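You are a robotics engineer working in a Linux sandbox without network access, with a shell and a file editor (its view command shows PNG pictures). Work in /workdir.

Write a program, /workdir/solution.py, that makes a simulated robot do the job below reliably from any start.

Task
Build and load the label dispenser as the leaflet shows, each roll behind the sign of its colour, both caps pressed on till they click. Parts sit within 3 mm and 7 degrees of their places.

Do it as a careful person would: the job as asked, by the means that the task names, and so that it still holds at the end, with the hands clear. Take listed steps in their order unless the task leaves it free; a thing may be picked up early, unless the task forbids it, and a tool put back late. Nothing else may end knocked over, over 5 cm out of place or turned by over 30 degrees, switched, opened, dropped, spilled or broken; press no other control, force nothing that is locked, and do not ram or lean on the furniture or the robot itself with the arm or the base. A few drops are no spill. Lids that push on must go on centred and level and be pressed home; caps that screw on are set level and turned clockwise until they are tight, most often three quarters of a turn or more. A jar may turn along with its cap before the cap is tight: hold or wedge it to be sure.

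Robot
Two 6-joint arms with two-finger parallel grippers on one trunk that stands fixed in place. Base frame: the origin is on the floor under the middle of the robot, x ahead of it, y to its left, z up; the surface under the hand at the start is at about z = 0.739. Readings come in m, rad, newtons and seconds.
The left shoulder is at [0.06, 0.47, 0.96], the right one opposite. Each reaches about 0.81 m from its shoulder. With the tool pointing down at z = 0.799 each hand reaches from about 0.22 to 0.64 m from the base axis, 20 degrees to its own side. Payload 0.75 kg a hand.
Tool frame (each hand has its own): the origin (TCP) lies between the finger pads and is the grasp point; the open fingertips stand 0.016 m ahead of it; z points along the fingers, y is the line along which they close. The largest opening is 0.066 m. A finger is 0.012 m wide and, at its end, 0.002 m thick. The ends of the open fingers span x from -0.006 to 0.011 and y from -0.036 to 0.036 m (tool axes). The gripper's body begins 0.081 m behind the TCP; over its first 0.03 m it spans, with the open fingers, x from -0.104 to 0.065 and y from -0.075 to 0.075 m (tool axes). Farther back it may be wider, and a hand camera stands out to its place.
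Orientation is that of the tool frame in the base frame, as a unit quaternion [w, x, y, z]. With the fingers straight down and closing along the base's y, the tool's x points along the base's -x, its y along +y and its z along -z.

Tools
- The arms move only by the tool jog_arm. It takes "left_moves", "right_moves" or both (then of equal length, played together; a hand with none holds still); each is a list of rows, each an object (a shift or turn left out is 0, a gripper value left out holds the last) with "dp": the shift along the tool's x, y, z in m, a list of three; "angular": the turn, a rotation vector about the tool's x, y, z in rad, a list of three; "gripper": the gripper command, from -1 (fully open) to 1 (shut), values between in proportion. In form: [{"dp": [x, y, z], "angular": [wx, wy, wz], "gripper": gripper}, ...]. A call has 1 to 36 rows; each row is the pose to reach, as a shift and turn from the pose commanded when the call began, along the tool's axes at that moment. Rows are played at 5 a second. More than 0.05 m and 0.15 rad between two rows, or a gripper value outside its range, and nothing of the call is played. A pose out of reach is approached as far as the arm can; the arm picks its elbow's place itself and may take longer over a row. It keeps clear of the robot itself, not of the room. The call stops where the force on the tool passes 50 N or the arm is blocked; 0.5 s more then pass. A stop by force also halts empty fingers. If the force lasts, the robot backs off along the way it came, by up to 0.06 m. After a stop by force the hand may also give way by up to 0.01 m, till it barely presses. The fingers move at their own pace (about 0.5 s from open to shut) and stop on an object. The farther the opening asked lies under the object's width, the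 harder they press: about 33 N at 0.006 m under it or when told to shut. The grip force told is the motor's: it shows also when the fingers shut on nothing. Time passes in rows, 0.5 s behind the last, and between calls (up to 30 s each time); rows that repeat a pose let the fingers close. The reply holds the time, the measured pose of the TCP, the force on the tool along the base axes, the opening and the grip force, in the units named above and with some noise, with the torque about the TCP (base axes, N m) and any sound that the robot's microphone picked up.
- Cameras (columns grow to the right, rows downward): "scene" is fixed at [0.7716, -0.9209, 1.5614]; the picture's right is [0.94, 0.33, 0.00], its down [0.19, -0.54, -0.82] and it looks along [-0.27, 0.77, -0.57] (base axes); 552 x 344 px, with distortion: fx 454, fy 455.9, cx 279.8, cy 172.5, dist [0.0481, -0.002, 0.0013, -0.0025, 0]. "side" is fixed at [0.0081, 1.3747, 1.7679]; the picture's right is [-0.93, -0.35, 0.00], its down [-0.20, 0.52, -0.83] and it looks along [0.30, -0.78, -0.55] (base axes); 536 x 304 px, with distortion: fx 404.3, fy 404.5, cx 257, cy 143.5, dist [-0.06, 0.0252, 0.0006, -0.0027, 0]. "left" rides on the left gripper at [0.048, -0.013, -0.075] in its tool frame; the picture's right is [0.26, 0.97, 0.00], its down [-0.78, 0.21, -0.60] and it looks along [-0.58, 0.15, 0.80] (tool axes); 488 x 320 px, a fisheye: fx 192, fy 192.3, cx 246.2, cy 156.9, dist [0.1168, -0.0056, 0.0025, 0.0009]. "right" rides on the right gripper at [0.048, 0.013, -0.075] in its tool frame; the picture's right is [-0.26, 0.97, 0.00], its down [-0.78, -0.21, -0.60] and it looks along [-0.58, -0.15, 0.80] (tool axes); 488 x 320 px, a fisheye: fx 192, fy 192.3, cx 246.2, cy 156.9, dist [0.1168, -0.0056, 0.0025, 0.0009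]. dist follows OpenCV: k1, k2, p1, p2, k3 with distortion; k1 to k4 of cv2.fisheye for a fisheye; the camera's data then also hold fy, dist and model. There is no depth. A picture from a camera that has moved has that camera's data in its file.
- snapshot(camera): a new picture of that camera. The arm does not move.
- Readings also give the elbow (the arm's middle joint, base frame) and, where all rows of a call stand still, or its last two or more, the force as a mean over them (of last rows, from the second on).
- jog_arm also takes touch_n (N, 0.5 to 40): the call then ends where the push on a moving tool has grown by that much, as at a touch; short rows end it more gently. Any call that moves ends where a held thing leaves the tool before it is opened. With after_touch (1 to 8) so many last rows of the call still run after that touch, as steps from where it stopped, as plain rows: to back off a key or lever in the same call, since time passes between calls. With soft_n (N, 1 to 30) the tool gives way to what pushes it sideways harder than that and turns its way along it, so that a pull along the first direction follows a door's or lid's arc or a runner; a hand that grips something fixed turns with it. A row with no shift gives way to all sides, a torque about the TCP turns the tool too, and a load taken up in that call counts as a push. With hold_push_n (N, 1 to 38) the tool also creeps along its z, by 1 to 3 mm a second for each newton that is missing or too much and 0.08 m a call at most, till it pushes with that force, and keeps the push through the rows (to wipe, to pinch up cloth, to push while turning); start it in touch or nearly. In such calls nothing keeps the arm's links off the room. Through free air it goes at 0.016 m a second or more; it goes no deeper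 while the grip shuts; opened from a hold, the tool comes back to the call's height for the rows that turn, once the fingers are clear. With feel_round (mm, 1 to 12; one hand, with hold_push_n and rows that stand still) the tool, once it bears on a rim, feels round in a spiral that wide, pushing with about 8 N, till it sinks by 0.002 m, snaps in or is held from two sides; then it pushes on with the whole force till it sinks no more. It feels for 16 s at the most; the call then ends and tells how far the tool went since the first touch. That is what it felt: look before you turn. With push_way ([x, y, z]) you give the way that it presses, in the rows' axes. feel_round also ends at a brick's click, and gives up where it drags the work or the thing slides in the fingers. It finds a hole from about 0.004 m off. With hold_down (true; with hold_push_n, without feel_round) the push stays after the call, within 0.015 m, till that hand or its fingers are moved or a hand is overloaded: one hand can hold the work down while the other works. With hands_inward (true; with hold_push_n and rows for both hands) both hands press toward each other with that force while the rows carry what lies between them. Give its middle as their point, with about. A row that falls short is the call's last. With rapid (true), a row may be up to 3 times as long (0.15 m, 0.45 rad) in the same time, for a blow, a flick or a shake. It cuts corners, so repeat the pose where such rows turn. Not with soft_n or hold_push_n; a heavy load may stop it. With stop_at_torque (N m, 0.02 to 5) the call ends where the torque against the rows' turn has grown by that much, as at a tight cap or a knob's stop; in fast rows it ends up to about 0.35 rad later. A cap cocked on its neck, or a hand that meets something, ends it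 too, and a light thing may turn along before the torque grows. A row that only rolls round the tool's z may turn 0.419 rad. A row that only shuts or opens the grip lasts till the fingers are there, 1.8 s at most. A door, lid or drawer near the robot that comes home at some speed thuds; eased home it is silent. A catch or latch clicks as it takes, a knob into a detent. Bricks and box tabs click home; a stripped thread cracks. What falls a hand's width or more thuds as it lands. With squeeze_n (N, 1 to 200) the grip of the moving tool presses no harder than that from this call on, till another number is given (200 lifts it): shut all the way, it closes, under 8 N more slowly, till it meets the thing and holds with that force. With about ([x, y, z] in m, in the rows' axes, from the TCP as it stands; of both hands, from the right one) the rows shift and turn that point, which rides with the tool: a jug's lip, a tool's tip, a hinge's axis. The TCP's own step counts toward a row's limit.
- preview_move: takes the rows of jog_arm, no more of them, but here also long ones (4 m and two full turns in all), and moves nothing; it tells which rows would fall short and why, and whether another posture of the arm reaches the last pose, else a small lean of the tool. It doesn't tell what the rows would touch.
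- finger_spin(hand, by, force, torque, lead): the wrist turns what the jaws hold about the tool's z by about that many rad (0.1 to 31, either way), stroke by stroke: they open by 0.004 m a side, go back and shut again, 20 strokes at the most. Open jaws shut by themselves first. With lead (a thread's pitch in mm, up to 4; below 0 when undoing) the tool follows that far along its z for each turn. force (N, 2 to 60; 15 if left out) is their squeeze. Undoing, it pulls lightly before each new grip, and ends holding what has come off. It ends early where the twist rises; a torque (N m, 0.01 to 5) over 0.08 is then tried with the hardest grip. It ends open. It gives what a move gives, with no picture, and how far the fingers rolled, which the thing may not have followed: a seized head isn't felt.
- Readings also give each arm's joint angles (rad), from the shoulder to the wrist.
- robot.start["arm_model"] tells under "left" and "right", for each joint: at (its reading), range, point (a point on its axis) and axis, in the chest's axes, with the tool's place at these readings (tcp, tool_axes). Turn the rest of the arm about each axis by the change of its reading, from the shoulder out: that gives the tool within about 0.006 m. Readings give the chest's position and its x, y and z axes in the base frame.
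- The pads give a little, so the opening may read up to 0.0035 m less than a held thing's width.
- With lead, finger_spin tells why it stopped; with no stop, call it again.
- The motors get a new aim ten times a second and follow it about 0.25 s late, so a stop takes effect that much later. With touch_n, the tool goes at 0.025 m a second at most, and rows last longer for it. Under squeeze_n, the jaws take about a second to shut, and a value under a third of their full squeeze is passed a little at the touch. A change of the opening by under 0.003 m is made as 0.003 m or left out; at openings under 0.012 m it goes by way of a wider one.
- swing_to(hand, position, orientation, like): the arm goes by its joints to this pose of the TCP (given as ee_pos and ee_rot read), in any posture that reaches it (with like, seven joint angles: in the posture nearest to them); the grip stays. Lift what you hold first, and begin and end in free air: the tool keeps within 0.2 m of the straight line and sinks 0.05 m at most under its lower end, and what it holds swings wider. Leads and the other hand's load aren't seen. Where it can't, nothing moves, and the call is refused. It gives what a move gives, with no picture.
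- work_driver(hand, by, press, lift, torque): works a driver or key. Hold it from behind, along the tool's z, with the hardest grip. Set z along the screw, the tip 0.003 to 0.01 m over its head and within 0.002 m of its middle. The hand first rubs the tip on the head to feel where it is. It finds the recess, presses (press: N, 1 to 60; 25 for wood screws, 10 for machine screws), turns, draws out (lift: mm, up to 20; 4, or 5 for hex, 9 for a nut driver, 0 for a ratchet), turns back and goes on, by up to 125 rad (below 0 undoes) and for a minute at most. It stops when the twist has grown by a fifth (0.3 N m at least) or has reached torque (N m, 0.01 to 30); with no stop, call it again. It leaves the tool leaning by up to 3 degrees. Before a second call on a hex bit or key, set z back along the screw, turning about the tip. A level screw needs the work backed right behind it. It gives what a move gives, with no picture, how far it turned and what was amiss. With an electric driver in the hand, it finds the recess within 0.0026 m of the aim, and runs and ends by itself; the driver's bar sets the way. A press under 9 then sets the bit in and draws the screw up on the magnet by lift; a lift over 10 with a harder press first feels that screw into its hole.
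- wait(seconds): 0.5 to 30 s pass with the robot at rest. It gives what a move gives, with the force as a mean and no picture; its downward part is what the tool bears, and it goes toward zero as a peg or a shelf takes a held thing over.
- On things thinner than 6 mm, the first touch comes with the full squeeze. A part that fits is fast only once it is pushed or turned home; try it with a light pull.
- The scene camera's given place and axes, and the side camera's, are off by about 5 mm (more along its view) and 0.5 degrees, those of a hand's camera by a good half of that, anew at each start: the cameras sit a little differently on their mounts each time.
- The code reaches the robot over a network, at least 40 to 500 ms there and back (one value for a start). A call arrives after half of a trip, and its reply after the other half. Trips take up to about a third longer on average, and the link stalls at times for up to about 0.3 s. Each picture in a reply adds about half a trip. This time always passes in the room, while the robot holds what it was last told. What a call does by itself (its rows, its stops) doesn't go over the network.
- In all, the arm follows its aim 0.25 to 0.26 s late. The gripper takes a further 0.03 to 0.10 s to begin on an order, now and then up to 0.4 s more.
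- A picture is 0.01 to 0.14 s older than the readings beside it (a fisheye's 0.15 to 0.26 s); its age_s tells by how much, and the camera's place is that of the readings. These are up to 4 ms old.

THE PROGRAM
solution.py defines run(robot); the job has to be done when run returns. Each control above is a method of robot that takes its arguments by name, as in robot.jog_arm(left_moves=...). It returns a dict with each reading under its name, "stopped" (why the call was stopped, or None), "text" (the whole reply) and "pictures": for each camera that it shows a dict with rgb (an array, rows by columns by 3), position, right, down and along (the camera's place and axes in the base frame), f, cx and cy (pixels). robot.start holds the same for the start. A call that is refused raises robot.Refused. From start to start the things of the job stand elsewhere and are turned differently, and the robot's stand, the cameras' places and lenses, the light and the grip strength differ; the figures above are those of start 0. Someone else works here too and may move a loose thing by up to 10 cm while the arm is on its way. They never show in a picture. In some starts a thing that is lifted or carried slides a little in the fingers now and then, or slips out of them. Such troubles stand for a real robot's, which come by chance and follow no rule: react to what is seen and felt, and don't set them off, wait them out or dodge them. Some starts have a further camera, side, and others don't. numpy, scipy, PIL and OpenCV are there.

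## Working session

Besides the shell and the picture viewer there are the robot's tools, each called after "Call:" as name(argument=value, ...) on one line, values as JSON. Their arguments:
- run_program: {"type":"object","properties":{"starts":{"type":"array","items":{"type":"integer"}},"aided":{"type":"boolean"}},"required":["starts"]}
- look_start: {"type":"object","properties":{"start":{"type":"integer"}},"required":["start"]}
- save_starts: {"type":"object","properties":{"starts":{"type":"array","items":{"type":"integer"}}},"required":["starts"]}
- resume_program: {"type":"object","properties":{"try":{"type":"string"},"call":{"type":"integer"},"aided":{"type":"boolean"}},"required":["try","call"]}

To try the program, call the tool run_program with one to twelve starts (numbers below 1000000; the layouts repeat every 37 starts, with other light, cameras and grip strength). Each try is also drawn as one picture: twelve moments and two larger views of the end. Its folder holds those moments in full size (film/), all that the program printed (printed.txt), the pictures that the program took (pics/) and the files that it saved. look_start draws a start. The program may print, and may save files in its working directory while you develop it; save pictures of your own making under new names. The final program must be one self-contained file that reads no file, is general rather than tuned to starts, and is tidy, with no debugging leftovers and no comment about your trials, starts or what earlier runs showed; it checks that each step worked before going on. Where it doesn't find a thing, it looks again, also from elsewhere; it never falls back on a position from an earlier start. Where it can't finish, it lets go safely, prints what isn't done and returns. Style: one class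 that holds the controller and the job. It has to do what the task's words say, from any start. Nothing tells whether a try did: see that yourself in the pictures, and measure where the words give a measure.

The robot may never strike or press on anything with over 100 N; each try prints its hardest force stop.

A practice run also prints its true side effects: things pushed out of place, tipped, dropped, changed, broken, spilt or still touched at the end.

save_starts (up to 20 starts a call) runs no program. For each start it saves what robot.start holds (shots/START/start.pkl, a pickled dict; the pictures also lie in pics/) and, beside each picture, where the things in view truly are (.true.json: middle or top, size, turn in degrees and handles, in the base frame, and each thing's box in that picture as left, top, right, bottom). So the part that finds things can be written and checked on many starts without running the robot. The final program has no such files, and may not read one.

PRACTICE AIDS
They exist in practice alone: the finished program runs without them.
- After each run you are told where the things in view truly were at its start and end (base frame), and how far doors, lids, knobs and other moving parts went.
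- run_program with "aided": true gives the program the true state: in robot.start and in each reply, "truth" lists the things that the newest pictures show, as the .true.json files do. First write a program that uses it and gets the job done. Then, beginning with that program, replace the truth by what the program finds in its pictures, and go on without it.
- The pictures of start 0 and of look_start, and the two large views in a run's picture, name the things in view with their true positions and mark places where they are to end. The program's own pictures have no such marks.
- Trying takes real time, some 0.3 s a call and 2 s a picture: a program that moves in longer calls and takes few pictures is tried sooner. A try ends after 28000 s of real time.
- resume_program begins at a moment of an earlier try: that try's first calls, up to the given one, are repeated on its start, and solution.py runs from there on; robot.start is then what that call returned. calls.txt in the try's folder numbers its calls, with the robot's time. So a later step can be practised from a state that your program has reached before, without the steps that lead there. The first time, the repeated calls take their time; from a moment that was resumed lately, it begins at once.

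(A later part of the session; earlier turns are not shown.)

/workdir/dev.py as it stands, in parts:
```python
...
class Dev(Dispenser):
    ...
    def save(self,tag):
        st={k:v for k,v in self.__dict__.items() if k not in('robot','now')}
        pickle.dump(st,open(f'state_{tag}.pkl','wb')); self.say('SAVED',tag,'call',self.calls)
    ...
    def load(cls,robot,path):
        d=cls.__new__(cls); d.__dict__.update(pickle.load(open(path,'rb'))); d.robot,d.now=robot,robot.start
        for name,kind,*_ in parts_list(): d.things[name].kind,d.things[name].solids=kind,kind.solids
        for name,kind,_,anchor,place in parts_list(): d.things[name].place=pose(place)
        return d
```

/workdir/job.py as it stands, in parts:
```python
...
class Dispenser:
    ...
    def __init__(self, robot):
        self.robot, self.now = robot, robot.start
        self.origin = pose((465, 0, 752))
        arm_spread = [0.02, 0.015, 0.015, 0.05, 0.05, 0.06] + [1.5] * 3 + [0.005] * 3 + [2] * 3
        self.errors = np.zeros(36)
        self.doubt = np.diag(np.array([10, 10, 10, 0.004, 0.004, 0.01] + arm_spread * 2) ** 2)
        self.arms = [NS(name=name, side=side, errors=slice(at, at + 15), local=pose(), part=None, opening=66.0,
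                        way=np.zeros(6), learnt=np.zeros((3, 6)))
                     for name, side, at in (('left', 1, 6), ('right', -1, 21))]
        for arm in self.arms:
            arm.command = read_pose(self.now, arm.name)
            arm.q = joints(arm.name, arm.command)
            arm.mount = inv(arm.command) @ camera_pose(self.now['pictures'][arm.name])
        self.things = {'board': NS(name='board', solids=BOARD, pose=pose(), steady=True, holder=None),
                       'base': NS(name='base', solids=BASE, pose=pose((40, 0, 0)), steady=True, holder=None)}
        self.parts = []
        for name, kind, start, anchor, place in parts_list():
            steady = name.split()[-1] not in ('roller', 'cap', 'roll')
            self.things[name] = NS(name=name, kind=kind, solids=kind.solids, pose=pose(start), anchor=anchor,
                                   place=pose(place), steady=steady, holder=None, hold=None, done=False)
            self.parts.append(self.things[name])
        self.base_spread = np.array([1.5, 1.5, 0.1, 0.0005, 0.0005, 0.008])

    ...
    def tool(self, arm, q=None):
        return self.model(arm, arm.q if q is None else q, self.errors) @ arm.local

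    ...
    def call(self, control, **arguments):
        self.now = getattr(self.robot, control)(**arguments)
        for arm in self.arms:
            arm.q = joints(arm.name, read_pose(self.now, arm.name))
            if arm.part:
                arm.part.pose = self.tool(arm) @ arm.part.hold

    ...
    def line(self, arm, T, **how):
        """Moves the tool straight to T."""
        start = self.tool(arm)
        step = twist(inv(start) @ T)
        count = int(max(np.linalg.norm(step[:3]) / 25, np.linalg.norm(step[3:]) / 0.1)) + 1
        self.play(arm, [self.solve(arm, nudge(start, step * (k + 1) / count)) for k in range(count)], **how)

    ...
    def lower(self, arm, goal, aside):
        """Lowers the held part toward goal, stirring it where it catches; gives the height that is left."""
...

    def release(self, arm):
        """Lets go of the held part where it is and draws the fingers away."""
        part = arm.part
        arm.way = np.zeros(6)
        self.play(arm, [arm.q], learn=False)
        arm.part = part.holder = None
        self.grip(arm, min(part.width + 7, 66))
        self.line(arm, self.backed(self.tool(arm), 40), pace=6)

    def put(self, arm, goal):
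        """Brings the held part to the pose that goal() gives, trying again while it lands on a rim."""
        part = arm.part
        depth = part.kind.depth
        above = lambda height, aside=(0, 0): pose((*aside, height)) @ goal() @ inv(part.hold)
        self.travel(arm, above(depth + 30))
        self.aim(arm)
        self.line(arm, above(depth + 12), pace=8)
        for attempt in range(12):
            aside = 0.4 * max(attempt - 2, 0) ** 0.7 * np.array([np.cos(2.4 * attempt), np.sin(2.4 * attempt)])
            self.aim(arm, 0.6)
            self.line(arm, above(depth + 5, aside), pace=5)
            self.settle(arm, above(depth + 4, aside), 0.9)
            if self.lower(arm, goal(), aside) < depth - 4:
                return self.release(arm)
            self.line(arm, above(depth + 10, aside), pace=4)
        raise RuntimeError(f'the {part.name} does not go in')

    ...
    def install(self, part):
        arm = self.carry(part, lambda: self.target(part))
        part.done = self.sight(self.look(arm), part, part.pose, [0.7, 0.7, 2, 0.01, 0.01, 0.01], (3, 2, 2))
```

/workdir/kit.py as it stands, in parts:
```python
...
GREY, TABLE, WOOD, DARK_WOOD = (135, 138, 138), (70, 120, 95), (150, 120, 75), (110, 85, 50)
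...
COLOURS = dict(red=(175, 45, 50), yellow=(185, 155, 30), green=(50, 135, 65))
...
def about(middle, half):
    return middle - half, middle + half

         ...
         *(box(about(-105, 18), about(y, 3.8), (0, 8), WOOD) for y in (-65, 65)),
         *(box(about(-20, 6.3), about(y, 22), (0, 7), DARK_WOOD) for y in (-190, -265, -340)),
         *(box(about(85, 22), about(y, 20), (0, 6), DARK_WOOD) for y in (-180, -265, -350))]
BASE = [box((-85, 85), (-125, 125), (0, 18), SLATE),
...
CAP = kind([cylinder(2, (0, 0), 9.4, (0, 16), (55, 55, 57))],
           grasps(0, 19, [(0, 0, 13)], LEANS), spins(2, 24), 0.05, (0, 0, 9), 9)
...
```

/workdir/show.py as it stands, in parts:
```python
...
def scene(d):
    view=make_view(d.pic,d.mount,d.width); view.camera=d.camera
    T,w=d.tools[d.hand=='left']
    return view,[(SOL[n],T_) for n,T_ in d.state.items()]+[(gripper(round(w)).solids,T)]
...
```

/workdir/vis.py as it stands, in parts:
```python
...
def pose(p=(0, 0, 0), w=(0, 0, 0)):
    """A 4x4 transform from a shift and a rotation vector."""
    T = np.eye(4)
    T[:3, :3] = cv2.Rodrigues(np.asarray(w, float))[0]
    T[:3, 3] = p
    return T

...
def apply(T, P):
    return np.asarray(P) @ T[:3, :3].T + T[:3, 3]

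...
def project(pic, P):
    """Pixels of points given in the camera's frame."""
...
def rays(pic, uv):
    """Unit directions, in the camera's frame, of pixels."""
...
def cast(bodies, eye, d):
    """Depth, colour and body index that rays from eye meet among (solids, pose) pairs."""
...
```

```bash
cd /workdir && python3 - <<'E'
s=open('job.py').read()
s=s.replace("""        self.now = getattr(self.robot, control)(**arguments)
""","""        self.now = getattr(self.robot, control)(**arguments)
        self.heard += str(self.now.get('heard', ''))
""")
s=s.replace("self.robot, self.now = robot, robot.start","self.robot, self.now, self.heard = robot, robot.start, ''")
s=s.replace("""            if self.lower(arm, goal(), aside) < depth - 4:
                return self.release(arm)
""","""            self.heard = ''
            if self.lower(arm, goal(), aside) < depth - 5:
                if part.kind is CAP:
                    part.clicked = self.press(arm)
                return self.release(arm)
""")
s=s.replace("""    def release(self, arm):""","""    def press(self, arm):
        \"\"\"Pushes straight down, harder and harder, till a click is heard; tells whether it was.\"\"\"
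        start = self.tool(arm)
        for push in range(4, 37, 4):
            if 'snap' in self.heard or 'click' in self.heard:
                return True
            self.line(arm, pose((0, 0, self.tool(arm)[2, 3] - start[2, 3] - 0.5)) @ start, learn=False, rest=1, push=push)
        return False

    def release(self, arm):""")
open('job.py','w').write(s)
E
cat > solution.py <<'E'
import sys; sys.path.insert(0,'/workdir')
from dev import *
def run(robot):
    d=Dev.load(robot,'/workdir/runs/010_start0/state_7.pkl'); d.heard=''
    for k,p in enumerate(d.parts):
        if k>=7: d.install(p); d.save(k+1)
E
cat > brief.sh <<'E'
#!/bin/bash
# brief.sh RUN : the gist of a run's log
grep -e plan -e LOWER -e TOOK -e False -e TEXT -e STOP -e Error -e TROUBLE -e SEAT -e 'not done' /workdir/runs/$1*/printed.txt | cut -c1-${W:-200}
E
chmod +x brief.sh
```

```text
(no output)
```

Call:
resume_program(try="010_start0", call=211, aided=true)

```text
start 0: the program ran to its end; ended at 1069 s after 243 calls; force stops 0; side effects: none; picture: runs/012_start0/film.png
truly, at the start (base frame, m): divider plate middle [0.514, 0.393, 0.779], turned -87.0 degrees; divider plate middle [0.517, 0.348, 0.779], turned -87.0 degrees; divider plate middle [0.519, 0.303, 0.779], turned -87.0 degrees; divider plate middle [0.521, 0.258, 0.779], turned -87.0 degrees; roller middle [0.345, 0.316, 0.767], turned -87.0 degrees; roller middle [0.401, 0.319, 0.767], turned -87.0 degrees; sticker roll middle [0.556, -0.198, 0.786], turned -87.0 degrees; lane sign middle [0.455, -0.279, 0.769], turned -87.0 degrees; sticker roll middle [0.56, -0.283, 0.786], turned -87.0 degrees; lane sign middle [0.447, -0.129, 0.769], turned -87.0 degrees; sticker roll middle [0.551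, -0.114, 0.786], turned -87.0 degrees; lane sign middle [0.451, -0.204, 0.769], turned -87.0 degrees; guide bar middle [0.352, 0.056, 0.765], turned -87.0 degrees; push cap middle [0.367, -0.143, 0.76], turned -87.0 degrees; push cap middle [0.371, -0.213, 0.76], turned -87.0 degrees; dispenser kit board middle [0.457, 0.062, 0.753], turned -87.0 degrees
truly, at the end (base frame, m): divider plate middle [0.517, 0.155, 0.785], turned -87.0 degrees; divider plate middle [0.52, 0.095, 0.785], turned -87.0 degrees; divider plate middle [0.523, 0.035, 0.785], turned -87.0 degrees; divider plate middle [0.526, -0.025, 0.785], turned -87.0 degrees; roller middle [0.548, 0.065, 0.802], turned -87.0 degrees; roller middle [0.495, 0.061, 0.802], turned -87.0 degrees; sticker roll middle [0.518, 0.125, 0.833], turned -87.0 degrees; lane sign middle [0.43, 0.12, 0.8], turned -87.0 degrees; sticker roll middle [0.521, 0.065, 0.833], turned -87.0 degrees; lane sign middle [0.434, 0.061, 0.8], turned -87.0 degrees; sticker roll middle [0.524, 0.006, 0.833], turned -87.0 degrees; lane sign middle [0.437, 0.001, 0.8], turned -87.0 degrees; guide bar middle [0.433, 0.061, 0.785], turned -87.0 degrees; push cap middle [0.428, 0.158, 0.8], turned 4.0 degrees; push cap middle [0.438, -0.038, 0.8], turned 78.0 degrees; dispenser base middle [0.497, 0.064, 0.776], turned -87.0 degrees
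95     sight guide bar True 158 0.96 [-0.3 0.0 0.0 | 0 -0 0] at [-24.6 -0.3 27.7 | 4 2 3]
995     sight yellow sign True 31 0.9 [0.1 -0.1 -0.3 | 1 8 -1] at [-25.0 -0.1 52.9 | 12 5 4]
1002     settle [1.8 -0.8 1.0 | -2 -7 1] [-0.4 -0.8 -1.9 | -2 2 -3] [-1.4 -0.4 -1.7 | -0 5 5] [-0.6 0.1 -0.4 | -0 2 4]
1008   LOWER 8:(-0.0 -0.6 6.9 F3) 4:(-0.3 -0.6 3.4 F3) 1:(0.2 0.1 0.9 F4) -0:(0.3 0.1 0.9 F4)  -0 2 -4]
1014   look 102 r 266 0.85 [-0.2 0.0 -0.2 | -1 -1 1] base [-0.4 0.1 -0.1 | 0 0 -0] w 12.8
1014     sight yellow sign True 28 0.96 [0.2 0.1 -0.7 | -1 1 0] at [-24.4 -0.2 30.1 | 3 3 4]
1014 SAVED 14 call 428
1014 plan green sign 0.1s cost 0.8 right at [ 0.  0. 25.] dir [-0.  14.8] cam 85
1022   look 103 r 429 0.49 [0.0 -0.0 0.0 | 0 -0 0] base [-0.4 0.1 -0.1 | 0 0 -0] w 35.8
1022     sight green sign True 37 0.59 [-0.6 0.2 -0.0 | -0 -0 1] at [-20.6 -264.8 -0.0 | -0 -0 1]
1027     settle [1.8 0.6 0.9 | 2 -1 -1] [0.5 1.0 -0.2 | 4 -2 0]
1027   look 104 r 395 0.48 [-0.0 0.0 0.0 | -0 0 -0] base [-0.4 0.1 -0.1 | 0 0 -0] w 19.8
1027     sight green sign False 42 0.43 [2.0 0.2 0.0 | -0 0 1] at [-20.6 -264.8 -0.0 | -0 -0 1]
1031     settle [1.0 0.3 0.7 | 3 -3 -4]
1035   look 105 r 320 0.55 [-0.1 -1.2 0.3 | -4 -2 -3] base [-0.4 0.1 -0.1 | 0 0 -0] w 5.0
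1035     sight green sign False 14 0.43 [-1.4 0.1 0.9 | -1 -20 -1] at [-20.0 -263.6 24.3 | -0 -6 3]
1035   TOOK green sign w 5.0 slip [0.0 0.4 0.6 | 3 -0 -0]
1035 plan green sign 0.0s cost 0.5 right at [ 0.   0.3 25.6] dir [ 0.3 14.9] cam 85
1041   look 106 r 242 0.72 [0.2 1.6 -0.1 | 6 5 3] base [0.0 1.5 -0.1 | 0 0 3] w 4.8
1041     sight guide bar True 133 0.95 [0.3 -0.1 0.0 | -0 0 -0] at [-24.0 0.8 27.7 | 4 2 5]
1041     sight green sign True 14 0.46 [-0.8 0.0 0.6 | 1 -7 1] at [-23.3 -61.9 68.1 | -3 10 -4]
1044   look 107 r 241 0.74 [-0.4 -0.1 -0.1 | 0 -2 0] base [-0.1 1.5 -0.1 | 0 0 3] w 4.8
1044     sight guide bar True 132 0.91 [0.1 0.0 0.0 | -0 0 -1] at [-24.1 0.7 27.8 | 4 2 5]
1044     sight green sign False 13 0.38 [-0.1 -0.0 -0.4 | 0 12 -1] at [-23.3 -60.8 51.1 | -1 3 4]
1052     settle [1.0 -0.9 1.5 | -3 -0 -3] [-0.6 -1.0 -2.6 | -7 4 -2] [-0.9 -0.7 -2.8 | -4 4 -5] [-0.6 0.7 1.3 | 4 3 2]
1061   LOWER 7:(-0.2 -0.1 8.2 F4) 4:(1.9 1.4 7.9 F5) STIR7:(-1.1 -2.3 4.1 F2) 1:(0.3 -0.5 1.9 F2) 0:(0.8 -0.6 0.9 F3)  -2 3 -2]
1068   look 108 r 288 0.77 [0.4 0.1 -0.0 | 0 -0 2] base [-0.1 0.8 -0.0 | 0 0 1] w 12.8
1068     sight green sign True 23 0.78 [0.3 0.0 -0.2 | -1 2 -1] at [-23.5 -59.2 30.3 | 3 4 4]
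1068 SAVED 15 call 454
```

```bash
cd /workdir && ./brief.sh 012; mkdir -p bak && cp *.py bak/
```

```text
448 plan left cap 2.0s cost 7.5 left at [ 0. -0. 13.] dir [  8.5 -31.6] cam 89
466   TOOK left cap w 17.8 slip [-0.0 0.1 0.5 | 17 4 0]
466 plan left cap 0.1s cost 3.1 left at [ 0.  -0.1 13.5] dir [  8.3 -31.1] cam 89
504   LOWER 7:(0.3 0.0 8.3 F4) 4:(1.4 0.2 6.7 F5) 1:(2.0 -0.4 3.7 F4) STIR3:(1.8 -0.4 2.5 F-8)  -2 -1 -1]
510 TEXT heard: snap
517 plan right cap 1.8s cost 2.6 right at [ 0.  0. 13.] dir [0. 0.] cam 75
546   TOOK right cap w 17.9 slip [-0.0 0.3 0.8 | -6 0 -0]
546 plan right cap 0.0s cost 0.9 right at [-0.   0.4 13.8] dir [0.3 0.3] cam 75
573   LOWER 8:(-0.2 0.3 6.9 F5) 4:(-0.6 -0.3 3.5 F-3) 0:(-0.2 -0.8 0.4 F4)  -0 0 -2]
580 TEXT heard: snap
586 plan yellow roll 0.2s cost 5.0 right at [ 0.  0. 28.] dir [-0.  0.] cam 75 HANDOVER [ -9.6   0.  -26.3]
621   TOOK yellow roll w 45.8 slip [0.5 0.0 0.9 | 1 -4 1]
621 plan yellow roll 0.1s cost 5.0 right at [ 0.4 -0.  28.9] dir [-0.4 -0.3] cam 75 HANDOVER [ -9.6   0.  -26.3]
634     sight yellow roll False 37 0.4 [1.5 0.0 -0.1 | -0 27 -0] at [-95.7 -55.1 185.7 | -45 -2181 2199]
664   TOOK yellow roll w 45.4 slip [-1.0 -0.0 -1.0 | 1 -3 1]
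664 plan yellow roll 0.0s cost 0.6 left at [-10.5  -0.  -27.4] dir [ -2.9 -56.9] cam -1
706   LOWER 15:(-1.0 -0.0 12.5 F1) 11:(0.0 0.3 10.4 F-2) 7:(-1.1 2.0 4.3 F-0) 4:(-0.0 0.9 3.6 F-0) 1:(0.6 -0.0 2.7 F5) 0:(0.6 -0.3 2.7 F7)  -3 -5 -0]
712 plan red roll 0.1s cost 12.7 right at [ 0.  0. 28.] dir [9.9 0. ] cam 82 HANDOVER [-26.3   0.   -9.6]
747   TOOK red roll w 45.8 slip [-1.1 -0.2 5.6 | -0 9 -1]
747 plan red roll 0.2s cost 12.6 right at [-0.9 -0.2 33.6] dir [ 9.5 -0.3] cam 82 HANDOVER [27.6  0.  -4.9]
773     sight red roll False 0 0.0 [0.0 0.0 0.0 | 0 0 0] at [-176.8 -50.5 186.6 | 1444 563 671]
805   TOOK red roll w 45.6 slip [4.0 -0.3 -4.0 | -1 -53 1]
805 plan red roll 0.0s cost 2.3 left at [31.8 -0.3 -7.4] dir [-39.8 -40.7] cam 2
837   LOWER 14:(-0.7 -0.1 13.9 F2) 11:(2.0 -0.3 14.2 F-1) STIR14:(-0.8 1.6 8.8 F-2) 5:(0.1 0.4 5.6 F-3) 2:(-0.1 0.2 1.8 F3) -0:(-0.0 -0.5 1.7 F-3)  -2 3 5]
844 plan green roll 0.3s cost 10.8 right at [-4.9  0.  27.6] dir [9.9 0. ] cam 82
882   TOOK green roll w 45.4 slip [-0.5 -0.1 -0.4 | -1 12 -2]
882 plan green roll 0.2s cost 12.5 right at [-5.1 -0.1 27.2] dir [10.3 -0.1] cam 82
902   LOWER 14:(-0.4 -0.1 13.8 F3) 11:(-0.2 0.0 10.9 F3) 7:(0.2 0.5 6.4 F1) 4:(-0.5 0.3 2.3 F2) 0:(-0.2 0.8 -0.4 F1)  3 0 -3]
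909 plan red sign 0.6s cost 8.6 right at [  0. -13.  29.] dir [ 0.  32.7] cam 34
930   TOOK red sign w 4.8 slip [-0.1 -0.6 0.5 | 12 4 -0]
930 plan red sign 0.1s cost 7.6 right at [ -0.  -13.9  29.4] dir [ 1.1 32.6] cam 34
952   LOWER 8:(-1.3 0.4 8.1 F4) 4:(-1.2 0.5 6.3 F4) 0:(-0.4 1.1 1.9 F3) -0:(-1.0 1.1 0.4 F-4)  -2 -2 3]
959 plan yellow sign 0.3s cost 2.6 right at [  0. -13.  29.] dir [-0.  24.1] cam 88
986   TOOK yellow sign w 4.8 slip [0.1 0.7 0.7 | 14 -0 -1]
986 plan yellow sign 0.0s cost 1.4 right at [  0.  -12.7  29.5] dir [ 0.1 24.2] cam 88
1008   LOWER 8:(-0.0 -0.6 6.9 F3) 4:(-0.3 -0.6 3.4 F3) 1:(0.2 0.1 0.9 F4) -0:(0.3 0.1 0.9 F4)  -0 2 -4]
1014 plan green sign 0.1s cost 0.8 right at [ 0.  0. 25.] dir [-0.  14.8] cam 85
1027     sight green sign False 42 0.43 [2.0 0.2 0.0 | -0 0 1] at [-20.6 -264.8 -0.0 | -0 -0 1]
1035     sight green sign False 14 0.43 [-1.4 0.1 0.9 | -1 -20 -1] at [-20.0 -263.6 24.3 | -0 -6 3]
1035   TOOK green sign w 5.0 slip [0.0 0.4 0.6 | 3 -0 -0]
1035 plan green sign 0.0s cost 0.5 right at [ 0.   0.3 25.6] dir [ 0.3 14.9] cam 85
1044     sight green sign False 13 0.38 [-0.1 -0.0 -0.4 | 0 12 -1] at [-23.3 -60.8 51.1 | -1 3 4]
1061   LOWER 7:(-0.2 -0.1 8.2 F4) 4:(1.9 1.4 7.9 F5) STIR7:(-1.1 -2.3 4.1 F2) 1:(0.3 -0.5 1.9 F2) 0:(0.8 -0.6 0.9 F3)  -2 3 -2]
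```

View /workdir/runs/012_start0/film.png

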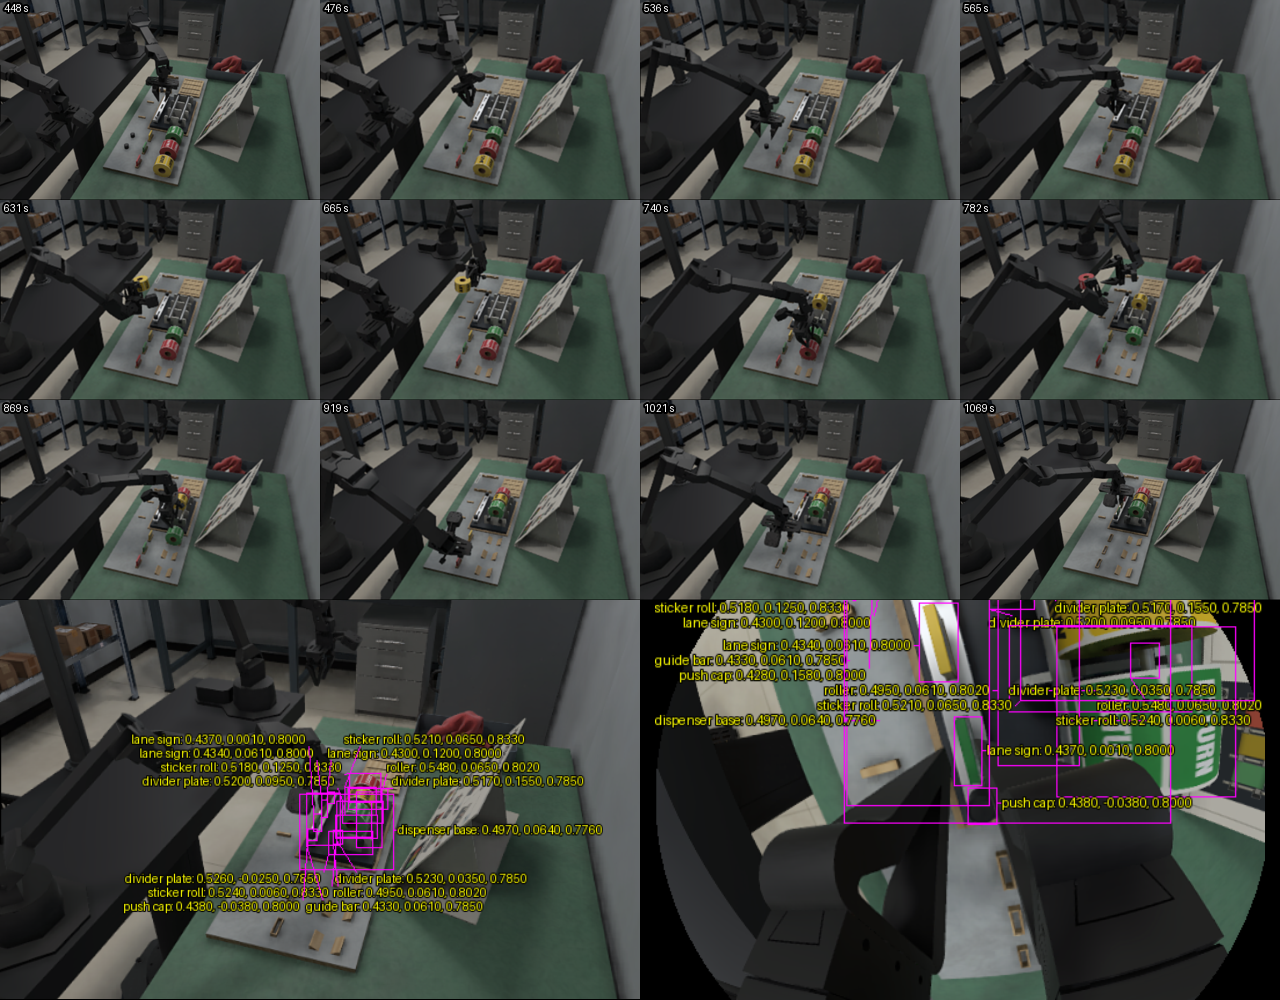

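```bash
cd /workdir && grep -e look -e sight runs/012_start0/printed.txt | sed -n '/look 67/,/look 94/p' | cut -c1-120; S=1.5 C=2 python3 show.py 012 103 104 105 107
```

```text
621   look 67 r 332 0.88 [0.0 -0.1 0.1 | 1 -1 -1] base [2.6 -0.4 -0.0 | -0 0 -2] w 45.8
621     sight yellow roll True 83 0.63 [-0.0 -0.0 0.2 | -1 0 1] at [81.7 -350.5 55.3 | -7 11 5]
634   look 68 r 373 0.79 [0.3 -1.3 -0.1 | 3 0 2] base [1.0 -0.6 -0.0 | -0 0 2] w 45.8
634     sight yellow roll False 37 0.4 [1.5 0.0 -0.1 | -0 27 -0] at [-95.7 -55.1 185.7 | -45 -2181 2199]
645   look 69 l 165 0.67 [0.4 -0.0 -0.4 | -2 -3 -4] base [-0.7 -0.4 -0.0 | -0 0 -0] w 65.8
645     sight yellow roll True 42 0.98 [0.0 0.2 -0.7 | 3 0 -1] at [-95.6 -54.4 185.6 | -44 -2177 2202]
648   look 70 l 137 0.8 [0.1 0.1 0.0 | 0 -2 -0] base [-0.9 -0.4 -0.0 | -0 0 -1] w 59.7
648     sight yellow roll True 45 1.0 [-0.5 -0.2 0.0 | 0 -0 0] at [-95.1 -54.5 185.8 | -44 -2177 2202]
664   look 71 l 126 0.75 [-0.2 -0.4 -0.1 | 1 -0 0] base [-1.0 -0.4 -0.0 | -0 0 -1] w 45.4
664     sight yellow roll True 19 0.84 [-0.3 -0.0 0.4 | 1 -2 -1] at [-95.7 -55.2 184.5 | -48 -2178 2200]
689   look 72 l 717 0.78 [-0.6 0.5 -0.4 | -0 6 1] base [0.0 -0.5 -0.0 | -0 0 -1] w 45.4
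689     sight yellow roll True 80 0.94 [0.2 -0.1 -1.1 | 2 -4 -0] at [60.5 0.4 126.8 | -2 2801 10]
692   look 73 l 622 0.75 [0.4 -0.3 0.3 | 2 -3 -0] base [0.3 -0.4 -0.0 | -0 0 -1] w 45.4
692     sight yellow roll True 77 0.93 [0.1 -0.1 -0.5 | 2 -2 1] at [63.9 0.6 108.9 | 3 2806 16]
712   look 74 l 620 0.77 [-0.1 0.2 -0.2 | -0 1 1] base [0.3 -0.5 -0.0 | 0 0 -1] w 52.5
712     sight yellow roll True 88 0.75 [-1.0 -0.2 -2.0 | 0 -0 1] at [64.6 -0.6 84.5 | 3 2793 -0]
737   look 75 r 606 0.8 [-0.1 0.6 -0.5 | 1 0 -1] base [1.1 -0.2 -0.0 | -0 0 2] w 63.7
737     sight red roll True 88 0.6 [-0.5 2.0 0.3 | -0 0 -0] at [84.5 -263.0 34.8 | -0 0 -0]
740   look 76 r 530 0.75 [-0.2 -0.3 1.2 | 0 2 1] base [1.3 0.3 -0.0 | -0 0 2] w 59.7
740     sight red roll True 103 0.64 [-0.0 -0.2 0.2 | -0 0 -3] at [84.5 -263.2 35.0 | -0 0 -3]
747   look 77 r 504 0.73 [0.3 0.8 -0.7 | 1 -1 -1] base [1.3 1.4 -0.0 | -0 0 2] w 45.8
747     sight red roll True 83 0.69 [-0.6 -0.2 6.2 | 0 7 -1] at [84.1 -264.9 51.0 | -5 -2 -4]
773   look 78 r 24 0.0 [0.0 0.0 -0.0 | -0 -0 -0] base [1.3 1.4 -0.0 | -0 0 2] w 45.8
773     sight red roll False 0 0.0 [0.0 0.0 0.0 | 0 0 0] at [-176.8 -50.5 186.6 | 1444 563 671]
782   look 79 l 166 0.74 [0.5 -0.2 0.9 | -2 -4 -2] base [1.3 1.4 -0.0 | -0 0 2] w 65.4
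782     sight red roll True 52 0.68 [2.6 2.6 4.2 | 7 0 -1] at [-172.3 -51.5 189.5 | 1450 567 669]
785   look 80 l 134 0.69 [0.1 -0.2 -0.0 | 0 2 -1] base [1.3 1.4 -0.0 | -0 0 2] w 59.5
785     sight red roll True 65 0.58 [0.2 0.4 0.4 | -2 0 1] at [-171.9 -51.6 189.9 | 1448 565 670]
805   look 81 l 92 0.71 [-0.2 0.0 -0.1 | 1 -0 1] base [1.3 1.4 -0.0 | -0 0 2] w 45.6
805     sight red roll True 41 0.5 [-3.5 -0.3 3.4 | 1 -55 -1] at [-170.5 -57.5 187.6 | 1439 605 714]
818   look 82 l 661 0.7 [-0.1 -0.2 -0.0 | 1 2 3] base [0.9 -0.1 -0.0 | -0 0 -1] w 45.8
818     sight red roll True 81 0.75 [3.0 0.1 -1.7 | -1 47 3] at [67.4 63.8 126.1 | 9 -1787 -3]
821   look 83 l 651 0.67 [-0.2 -0.1 -0.3 | 0 -1 -2] base [0.8 -0.3 -0.0 | -0 0 -1] w 45.8
821     sight red roll True 81 0.6 [0.1 0.1 1.2 | -2 5 1] at [63.8 60.2 107.0 | -1 -1742 1]
844   look 84 l 647 0.69 [0.3 0.0 0.0 | 0 -0 -1] base [1.1 -0.3 -0.0 | -0 0 -1] w 52.6
844     sight red roll True 87 0.74 [0.9 -0.0 -0.4 | -1 -0 0] at [65.2 59.6 83.3 | -1 -1745 -1]
869   look 85 r 808 0.71 [0.2 0.0 -0.1 | 3 -1 1] base [1.1 -0.1 -0.0 | -0 0 1] w 63.7
869     sight green roll True 41 0.93 [0.1 1.4 0.1 | -0 -0 -2] at [85.1 -178.6 34.6 | -0 -0 -2]
871   look 86 r 789 0.69 [0.1 -0.1 -0.0 | -1 0 -0] base [1.1 -0.2 -0.0 | -0 0 -0] w 59.7
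871     sight green roll True 67 0.91 [-0.5 -1.2 0.2 | 0 0 3] at [84.6 -179.8 34.7 | 0 0 1]
882   look 87 r 705 0.68 [-0.1 0.2 -0.0 | -0 0 2] base [1.0 -0.1 -0.0 | -0 0 1] w 45.4
882     sight green roll True 48 0.82 [1.1 -0.1 -1.7 | 2 19 -2] at [86.1 -181.2 59.4 | -0 -19 5]
889   look 88 r 431 0.6 [-0.2 -0.7 0.9 | -2 -5 0] base [0.5 -0.2 -0.0 | -0 0 2] w 45.4
889     sight green roll True 80 0.62 [-2.0 0.5 3.0 | -1 -37 7] at [65.0 -60.7 121.3 | 4 -647 -16]
892   look 89 r 360 0.55 [-0.0 0.0 -0.8 | -1 4 -1] base [-0.2 -0.3 -0.0 | -0 0 1] w 45.4
892     sight green roll True 80 0.61 [-0.0 0.1 -0.2 | 0 -0 -0] at [63.2 -60.5 108.3 | 2 -695 -1]
909   look 90 r 388 0.55 [0.1 0.0 0.3 | -0 -2 1] base [-0.2 -0.0 -0.0 | -0 0 1] w 52.5
909     sight green roll True 77 0.9 [0.7 1.3 0.9 | -6 0 -1] at [63.9 -58.9 83.4 | -5 -698 -2]
919   look 91 r 649 0.57 [0.3 0.5 -0.0 | 1 7 -5] base [-0.5 -1.3 -0.0 | -0 0 2] w 35.5
919     sight red sign True 46 0.54 [-0.0 -0.0 0.0 | 0 -1 0] at [-20.0 -340.0 0.0 | 0 -1 0]
922   look 92 r 511 0.55 [0.1 -0.1 0.3 | 1 -0 1] base [-0.5 -1.9 -0.1 | 0 0 2] w 19.5
922     sight red sign True 49 0.53 [0.1 0.1 -0.0 | 0 -0 -1] at [-19.9 -340.0 0.0 | 0 -1 -0]
930   look 93 r 399 0.53 [-0.0 2.8 0.5 | 9 1 -3] base [-0.5 -2.0 -0.1 | 0 0 2] w 4.8
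930     sight red sign True 25 0.68 [-1.3 -0.0 0.8 | 3 4 -3] at [-20.9 -340.5 24.3 | -14 -25 -3]
940   look 94 r 289 0.71 [-0.9 -3.0 -0.8 | -11 -6 3] base [-0.9 -1.0 -0.1 | 0 0 -0] w 4.8
```

View /workdir/v/a.png

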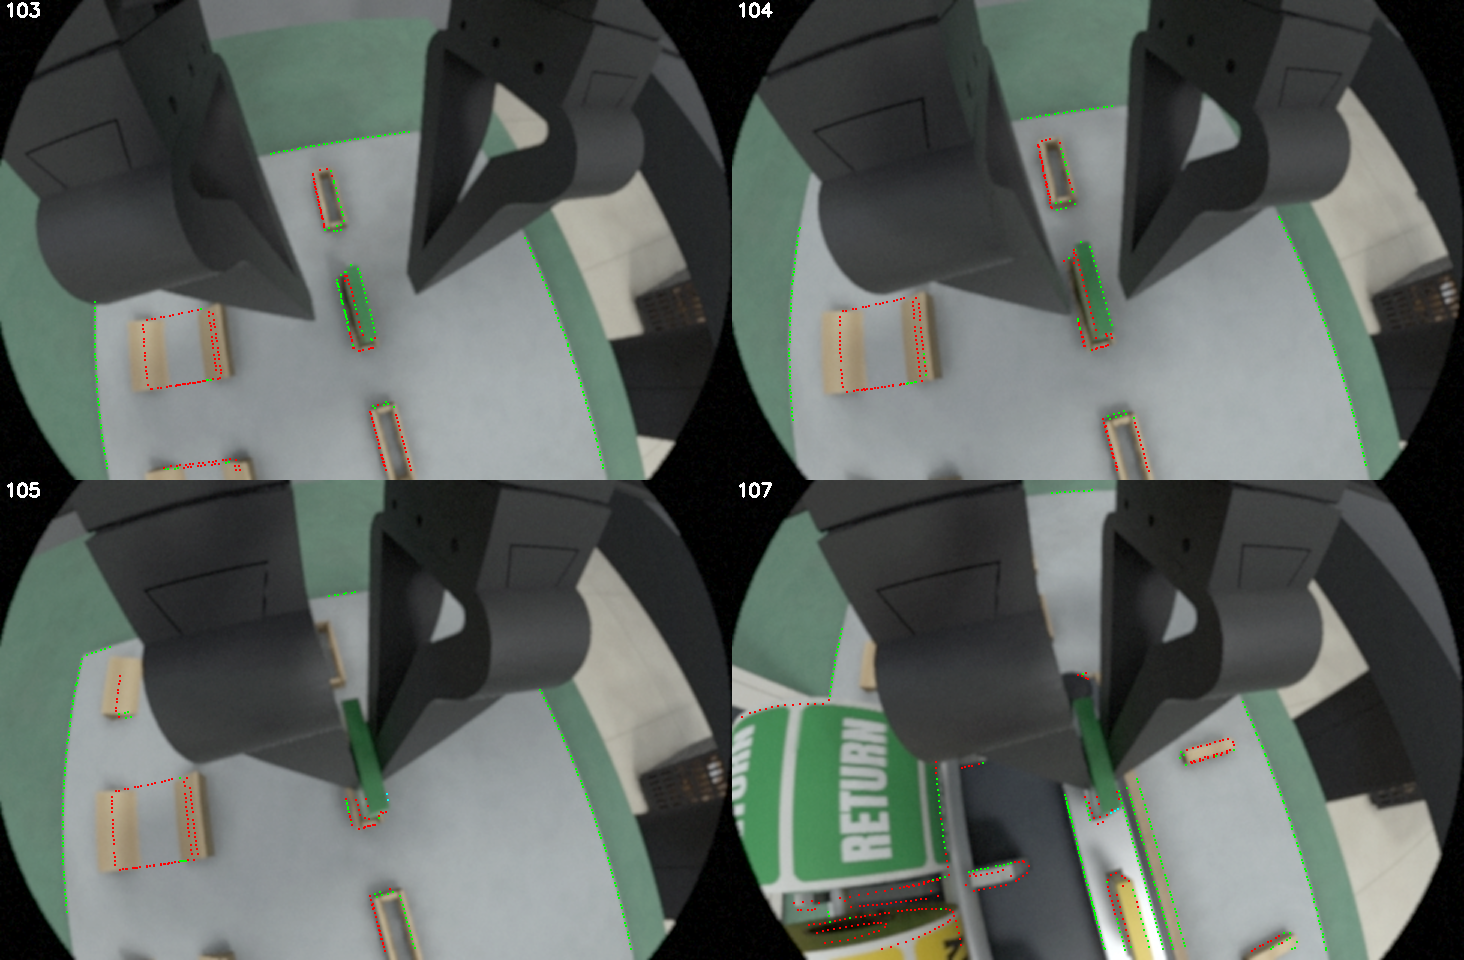

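```bash
cd /workdir && cat > ortho.py <<'E'
# ortho.py run "n,x0,x1,y0,y1,z" ... : rectified patches (board frame; right = +x, up = +y), 5 px/mm, grid 10 mm
import sys
from show import *
ims=[]
for a in sys.argv[2:]:
    n,x0,x1,y0,y1,z=map(float,a.split(',')); d=load(sys.argv[1],int(n)); k=5
    X,Y=np.meshgrid(np.arange(x0,x1,1/k),np.arange(y1,y0,-1/k)); uv=project(d.pic,apply(inv(d.camera),np.stack([X,Y,X*0+z],-1))).astype(np.float32)
    im=cv2.remap((255*(d.pic['rgb'][:,:,::-1]/255.)**.8).astype(np.uint8),uv,None,cv2.INTER_CUBIC)
    for x in np.arange(np.ceil(x0/10)*10,x1,10):
        for y in np.arange(np.ceil(y0/10)*10,y1,10): cv2.circle(im,(int((x-x0)*k),int((y1-y)*k)),1,(255,0,0),-1)
        cv2.putText(im,f'{x:.0f}',(int((x-x0)*k)-8,10),0,.3,(0,0,0))
    for y in np.arange(np.ceil(y0/10)*10,y1,10): cv2.putText(im,f'{y:.0f}',(0,int((y1-y)*k)+3),0,.3,(0,0,0))
    ims.append(im)
h=max(i.shape[0] for i in ims); cv2.imwrite('v/a.png',np.hstack([np.pad(i,((0,h-i.shape[0]),(0,4),(0,0))) for i in ims]))
E
python3 ortho.py 012 103,40,130,-300,-230,6 104,-40,0,-225,-155,7 104,-40,0,-375,-305,7 85,40,130,-300,-230,6 106,-135,-75,-100,-30,8
```

```text
(no output)
```

View /workdir/v/a.png

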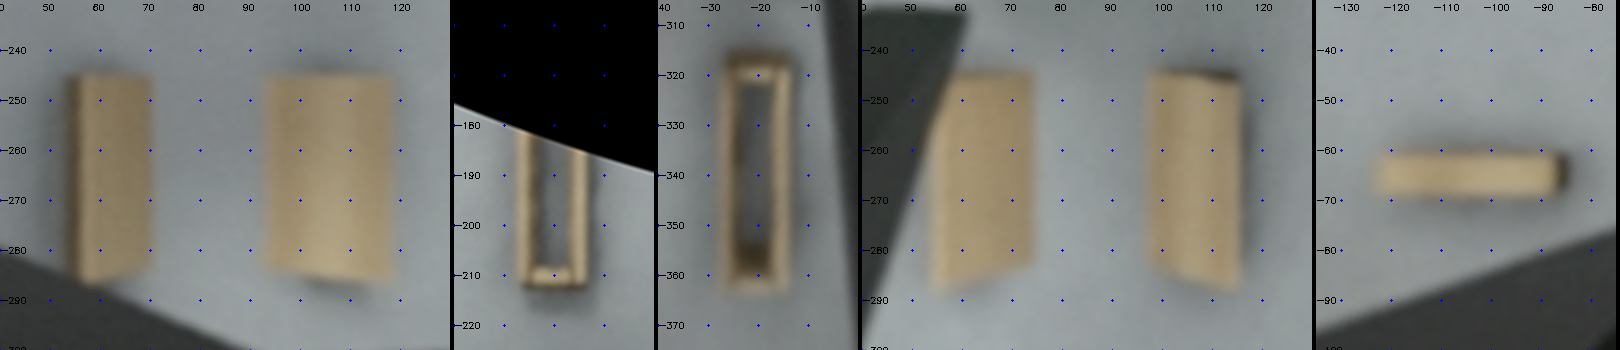

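```bash
cd /workdir && python3 - <<'E'
s=open('kit.py').read()
s=s.replace("""         *(box(about(-20, 6.3), about(y, 22), (0, 7), DARK_WOOD) for y in (-190, -265, -340)),
         *(box(about(85, 22), about(y, 20), (0, 6), DARK_WOOD) for y in (-180, -265, -350))]""",
"""         *(box(about(-20 + s * 5.4, 1.5), about(y, 22), (0, 8), WOOD) for y in (-190, -265, -340) for s in (-1, 1)),
         *(box(about(-20, 3.9), about(y + s * 20.5, 1.5), (0, 8), WOOD) for y in (-190, -265, -340) for s in (-1, 1)),
         *(box(about(85 + x, 4.5), about(y, 20), (0, abs(x) / 2 - 5), WOOD, edges=False)
           for y in (-180, -265, -350) for x in (-25, -16, 16, 25))]""")
open('kit.py','w').write(s)
E
cat > cols.py <<'E'
import sys
from show import *
from collections import defaultdict
acc=defaultdict(list)
for run in sys.argv[1:]:
  for f in sorted(glob.glob(f'runs/{run}*/view*.pkl'))[::2]:
    d=load(run,int(f[-7:-4])); view,bodies=scene(d); names=list(d.state)+['hand']
    flat=[(n,j,s,T) for n,(S,T) in zip(names,bodies) for j,s in enumerate(S)]
    uv=np.stack(np.meshgrid(np.arange(0,488,2.),np.arange(0,320,2.)),-1); r=rays(d.pic,uv.reshape(-1,2))@d.camera[:3,:3].T
    B=[([NS(**{**s.__dict__,'colour':np.array([1.,0,0]),'side':np.array([0,1.,0])})],T) for n,j,s,T in flat]
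    _,c,idx=cast(B,d.camera[:3,3],r); lab=(idx*2+(c[:,1]>0)).reshape(160,244).astype(np.float32); light=c.sum(1).reshape(160,244)
    k=np.ones((2,2)); ok=(cv2.erode(lab,k)==cv2.dilate(lab,k))&(view.free[::2,::2]>0); rgb=view.rgb[::2,::2]
    g=rgb[ok&(lab==2)]
    if len(g)<300: continue
    gain=np.array(GREY)/np.median(g,0)
    for l in np.unique(lab[ok]).astype(int):
        if l<0: continue
        n,j,s,T=flat[l//2]; m=ok&(lab==l); acc[(n if n.split()[0] in COLOURS else n.split()[0] if 'divider' in n else n.split()[-1],tuple(s.side.astype(int) if l%2 else s.colour.astype(int)),l%2)].append(rgb[m]*gain/light[m][:,None])
for k in sorted(acc):
    v=np.concatenate(acc[k])
    if len(v)>60: print(k[0],[int(x) for x in k[1]],'side' if k[2] else 'top',len(v),np.median(v,0).round(),np.percentile(v.mean(1),[15,85]).round())
E
python3 cols.py 010 012; S=1.5 C=2 python3 show.py 012 76 77 79 81 85 88
```

```text
bar [110, 112, 115] top 1879 [125. 125. 126.] [ 80. 218.]
bar [175, 180, 185] top 9518 [187. 186. 187.] [130. 255.]
bar [175, 180, 185] side 700 [162. 163. 159.] [118. 182.]
base [8, 8, 10] top 1143 [10. 13. 16.] [ 5. 32.]
base [30, 34, 40] side 258 [26. 31. 38.] [21. 46.]
base [48, 56, 68] top 94721 [53. 59. 64.] [36. 75.]
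base [48, 56, 68] side 2625 [48. 48. 47.] [34. 76.]
base [130, 130, 130] side 124 [86. 91. 95.] [ 49. 139.]
board [70, 120, 95] top 386014 [ 82. 106.  89.] [ 25. 153.]
board [110, 85, 50] side 382 [95. 89. 68.] [ 71. 116.]
board [135, 138, 138] top 273895 [135. 138. 138.] [115. 155.]
board [150, 120, 75] top 69174 [148. 128. 101.] [ 81. 162.]
board [150, 120, 75] side 5373 [127. 109.  83.] [ 77. 138.]
cap [55, 55, 57] top 1199 [43. 44. 46.] [28. 64.]
cap [55, 55, 57] side 373 [50. 52. 53.] [38. 67.]
divider [195, 195, 182] top 7653 [166. 165. 161.] [106. 203.]
divider [195, 195, 182] side 27784 [143. 141. 132.] [ 99. 184.]
green roll [50, 135, 65] top 6066 [ 71. 123.  74.] [ 55. 110.]
green roll [70, 45, 25] top 881 [58. 43. 31.] [16. 80.]
green roll [120, 171, 129] side 17229 [ 80. 140.  87.] [ 62. 171.]
green sign [50, 135, 65] top 418 [ 54. 106.  60.] [54. 99.]
green sign [50, 135, 65] side 1208 [ 86. 135.  86.] [ 76. 160.]
hand [8, 8, 10] top 2015 [53. 53. 54.] [ 25. 192.]
hand [8, 8, 10] side 1096 [110. 112. 115.] [ 48. 217.]
red roll [70, 45, 25] top 212 [42. 25. 12.] [16. 69.]
red roll [175, 45, 50] top 2587 [139.  60.  58.] [ 52. 113.]
red roll [195, 117, 120] side 13272 [176.  74.  76.] [ 65. 181.]
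red sign [175, 45, 50] top 332 [161.  69.  68.] [ 87. 114.]
red sign [175, 45, 50] side 1428 [160.  67.  64.] [ 62. 157.]
roller [42, 42, 44] top 388 [43. 45. 43.] [31. 61.]
roller [42, 42, 44] side 732 [49. 51. 52.] [39. 73.]
roller [110, 112, 115] side 16683 [126. 127. 129.] [ 91. 188.]
yellow roll [70, 45, 25] top 329 [55. 48. 25.] [15. 85.]
yellow roll [185, 155, 30] top 2467 [196. 168.  61.] [ 41. 170.]
yellow roll [201, 183, 108] side 18076 [149. 127.  45.] [ 62. 155.]
yellow sign [185, 155, 30] top 642 [186. 160.  67.] [114. 161.]
yellow sign [185, 155, 30] side 1042 [158. 135.  62.] [ 80. 152.]
```

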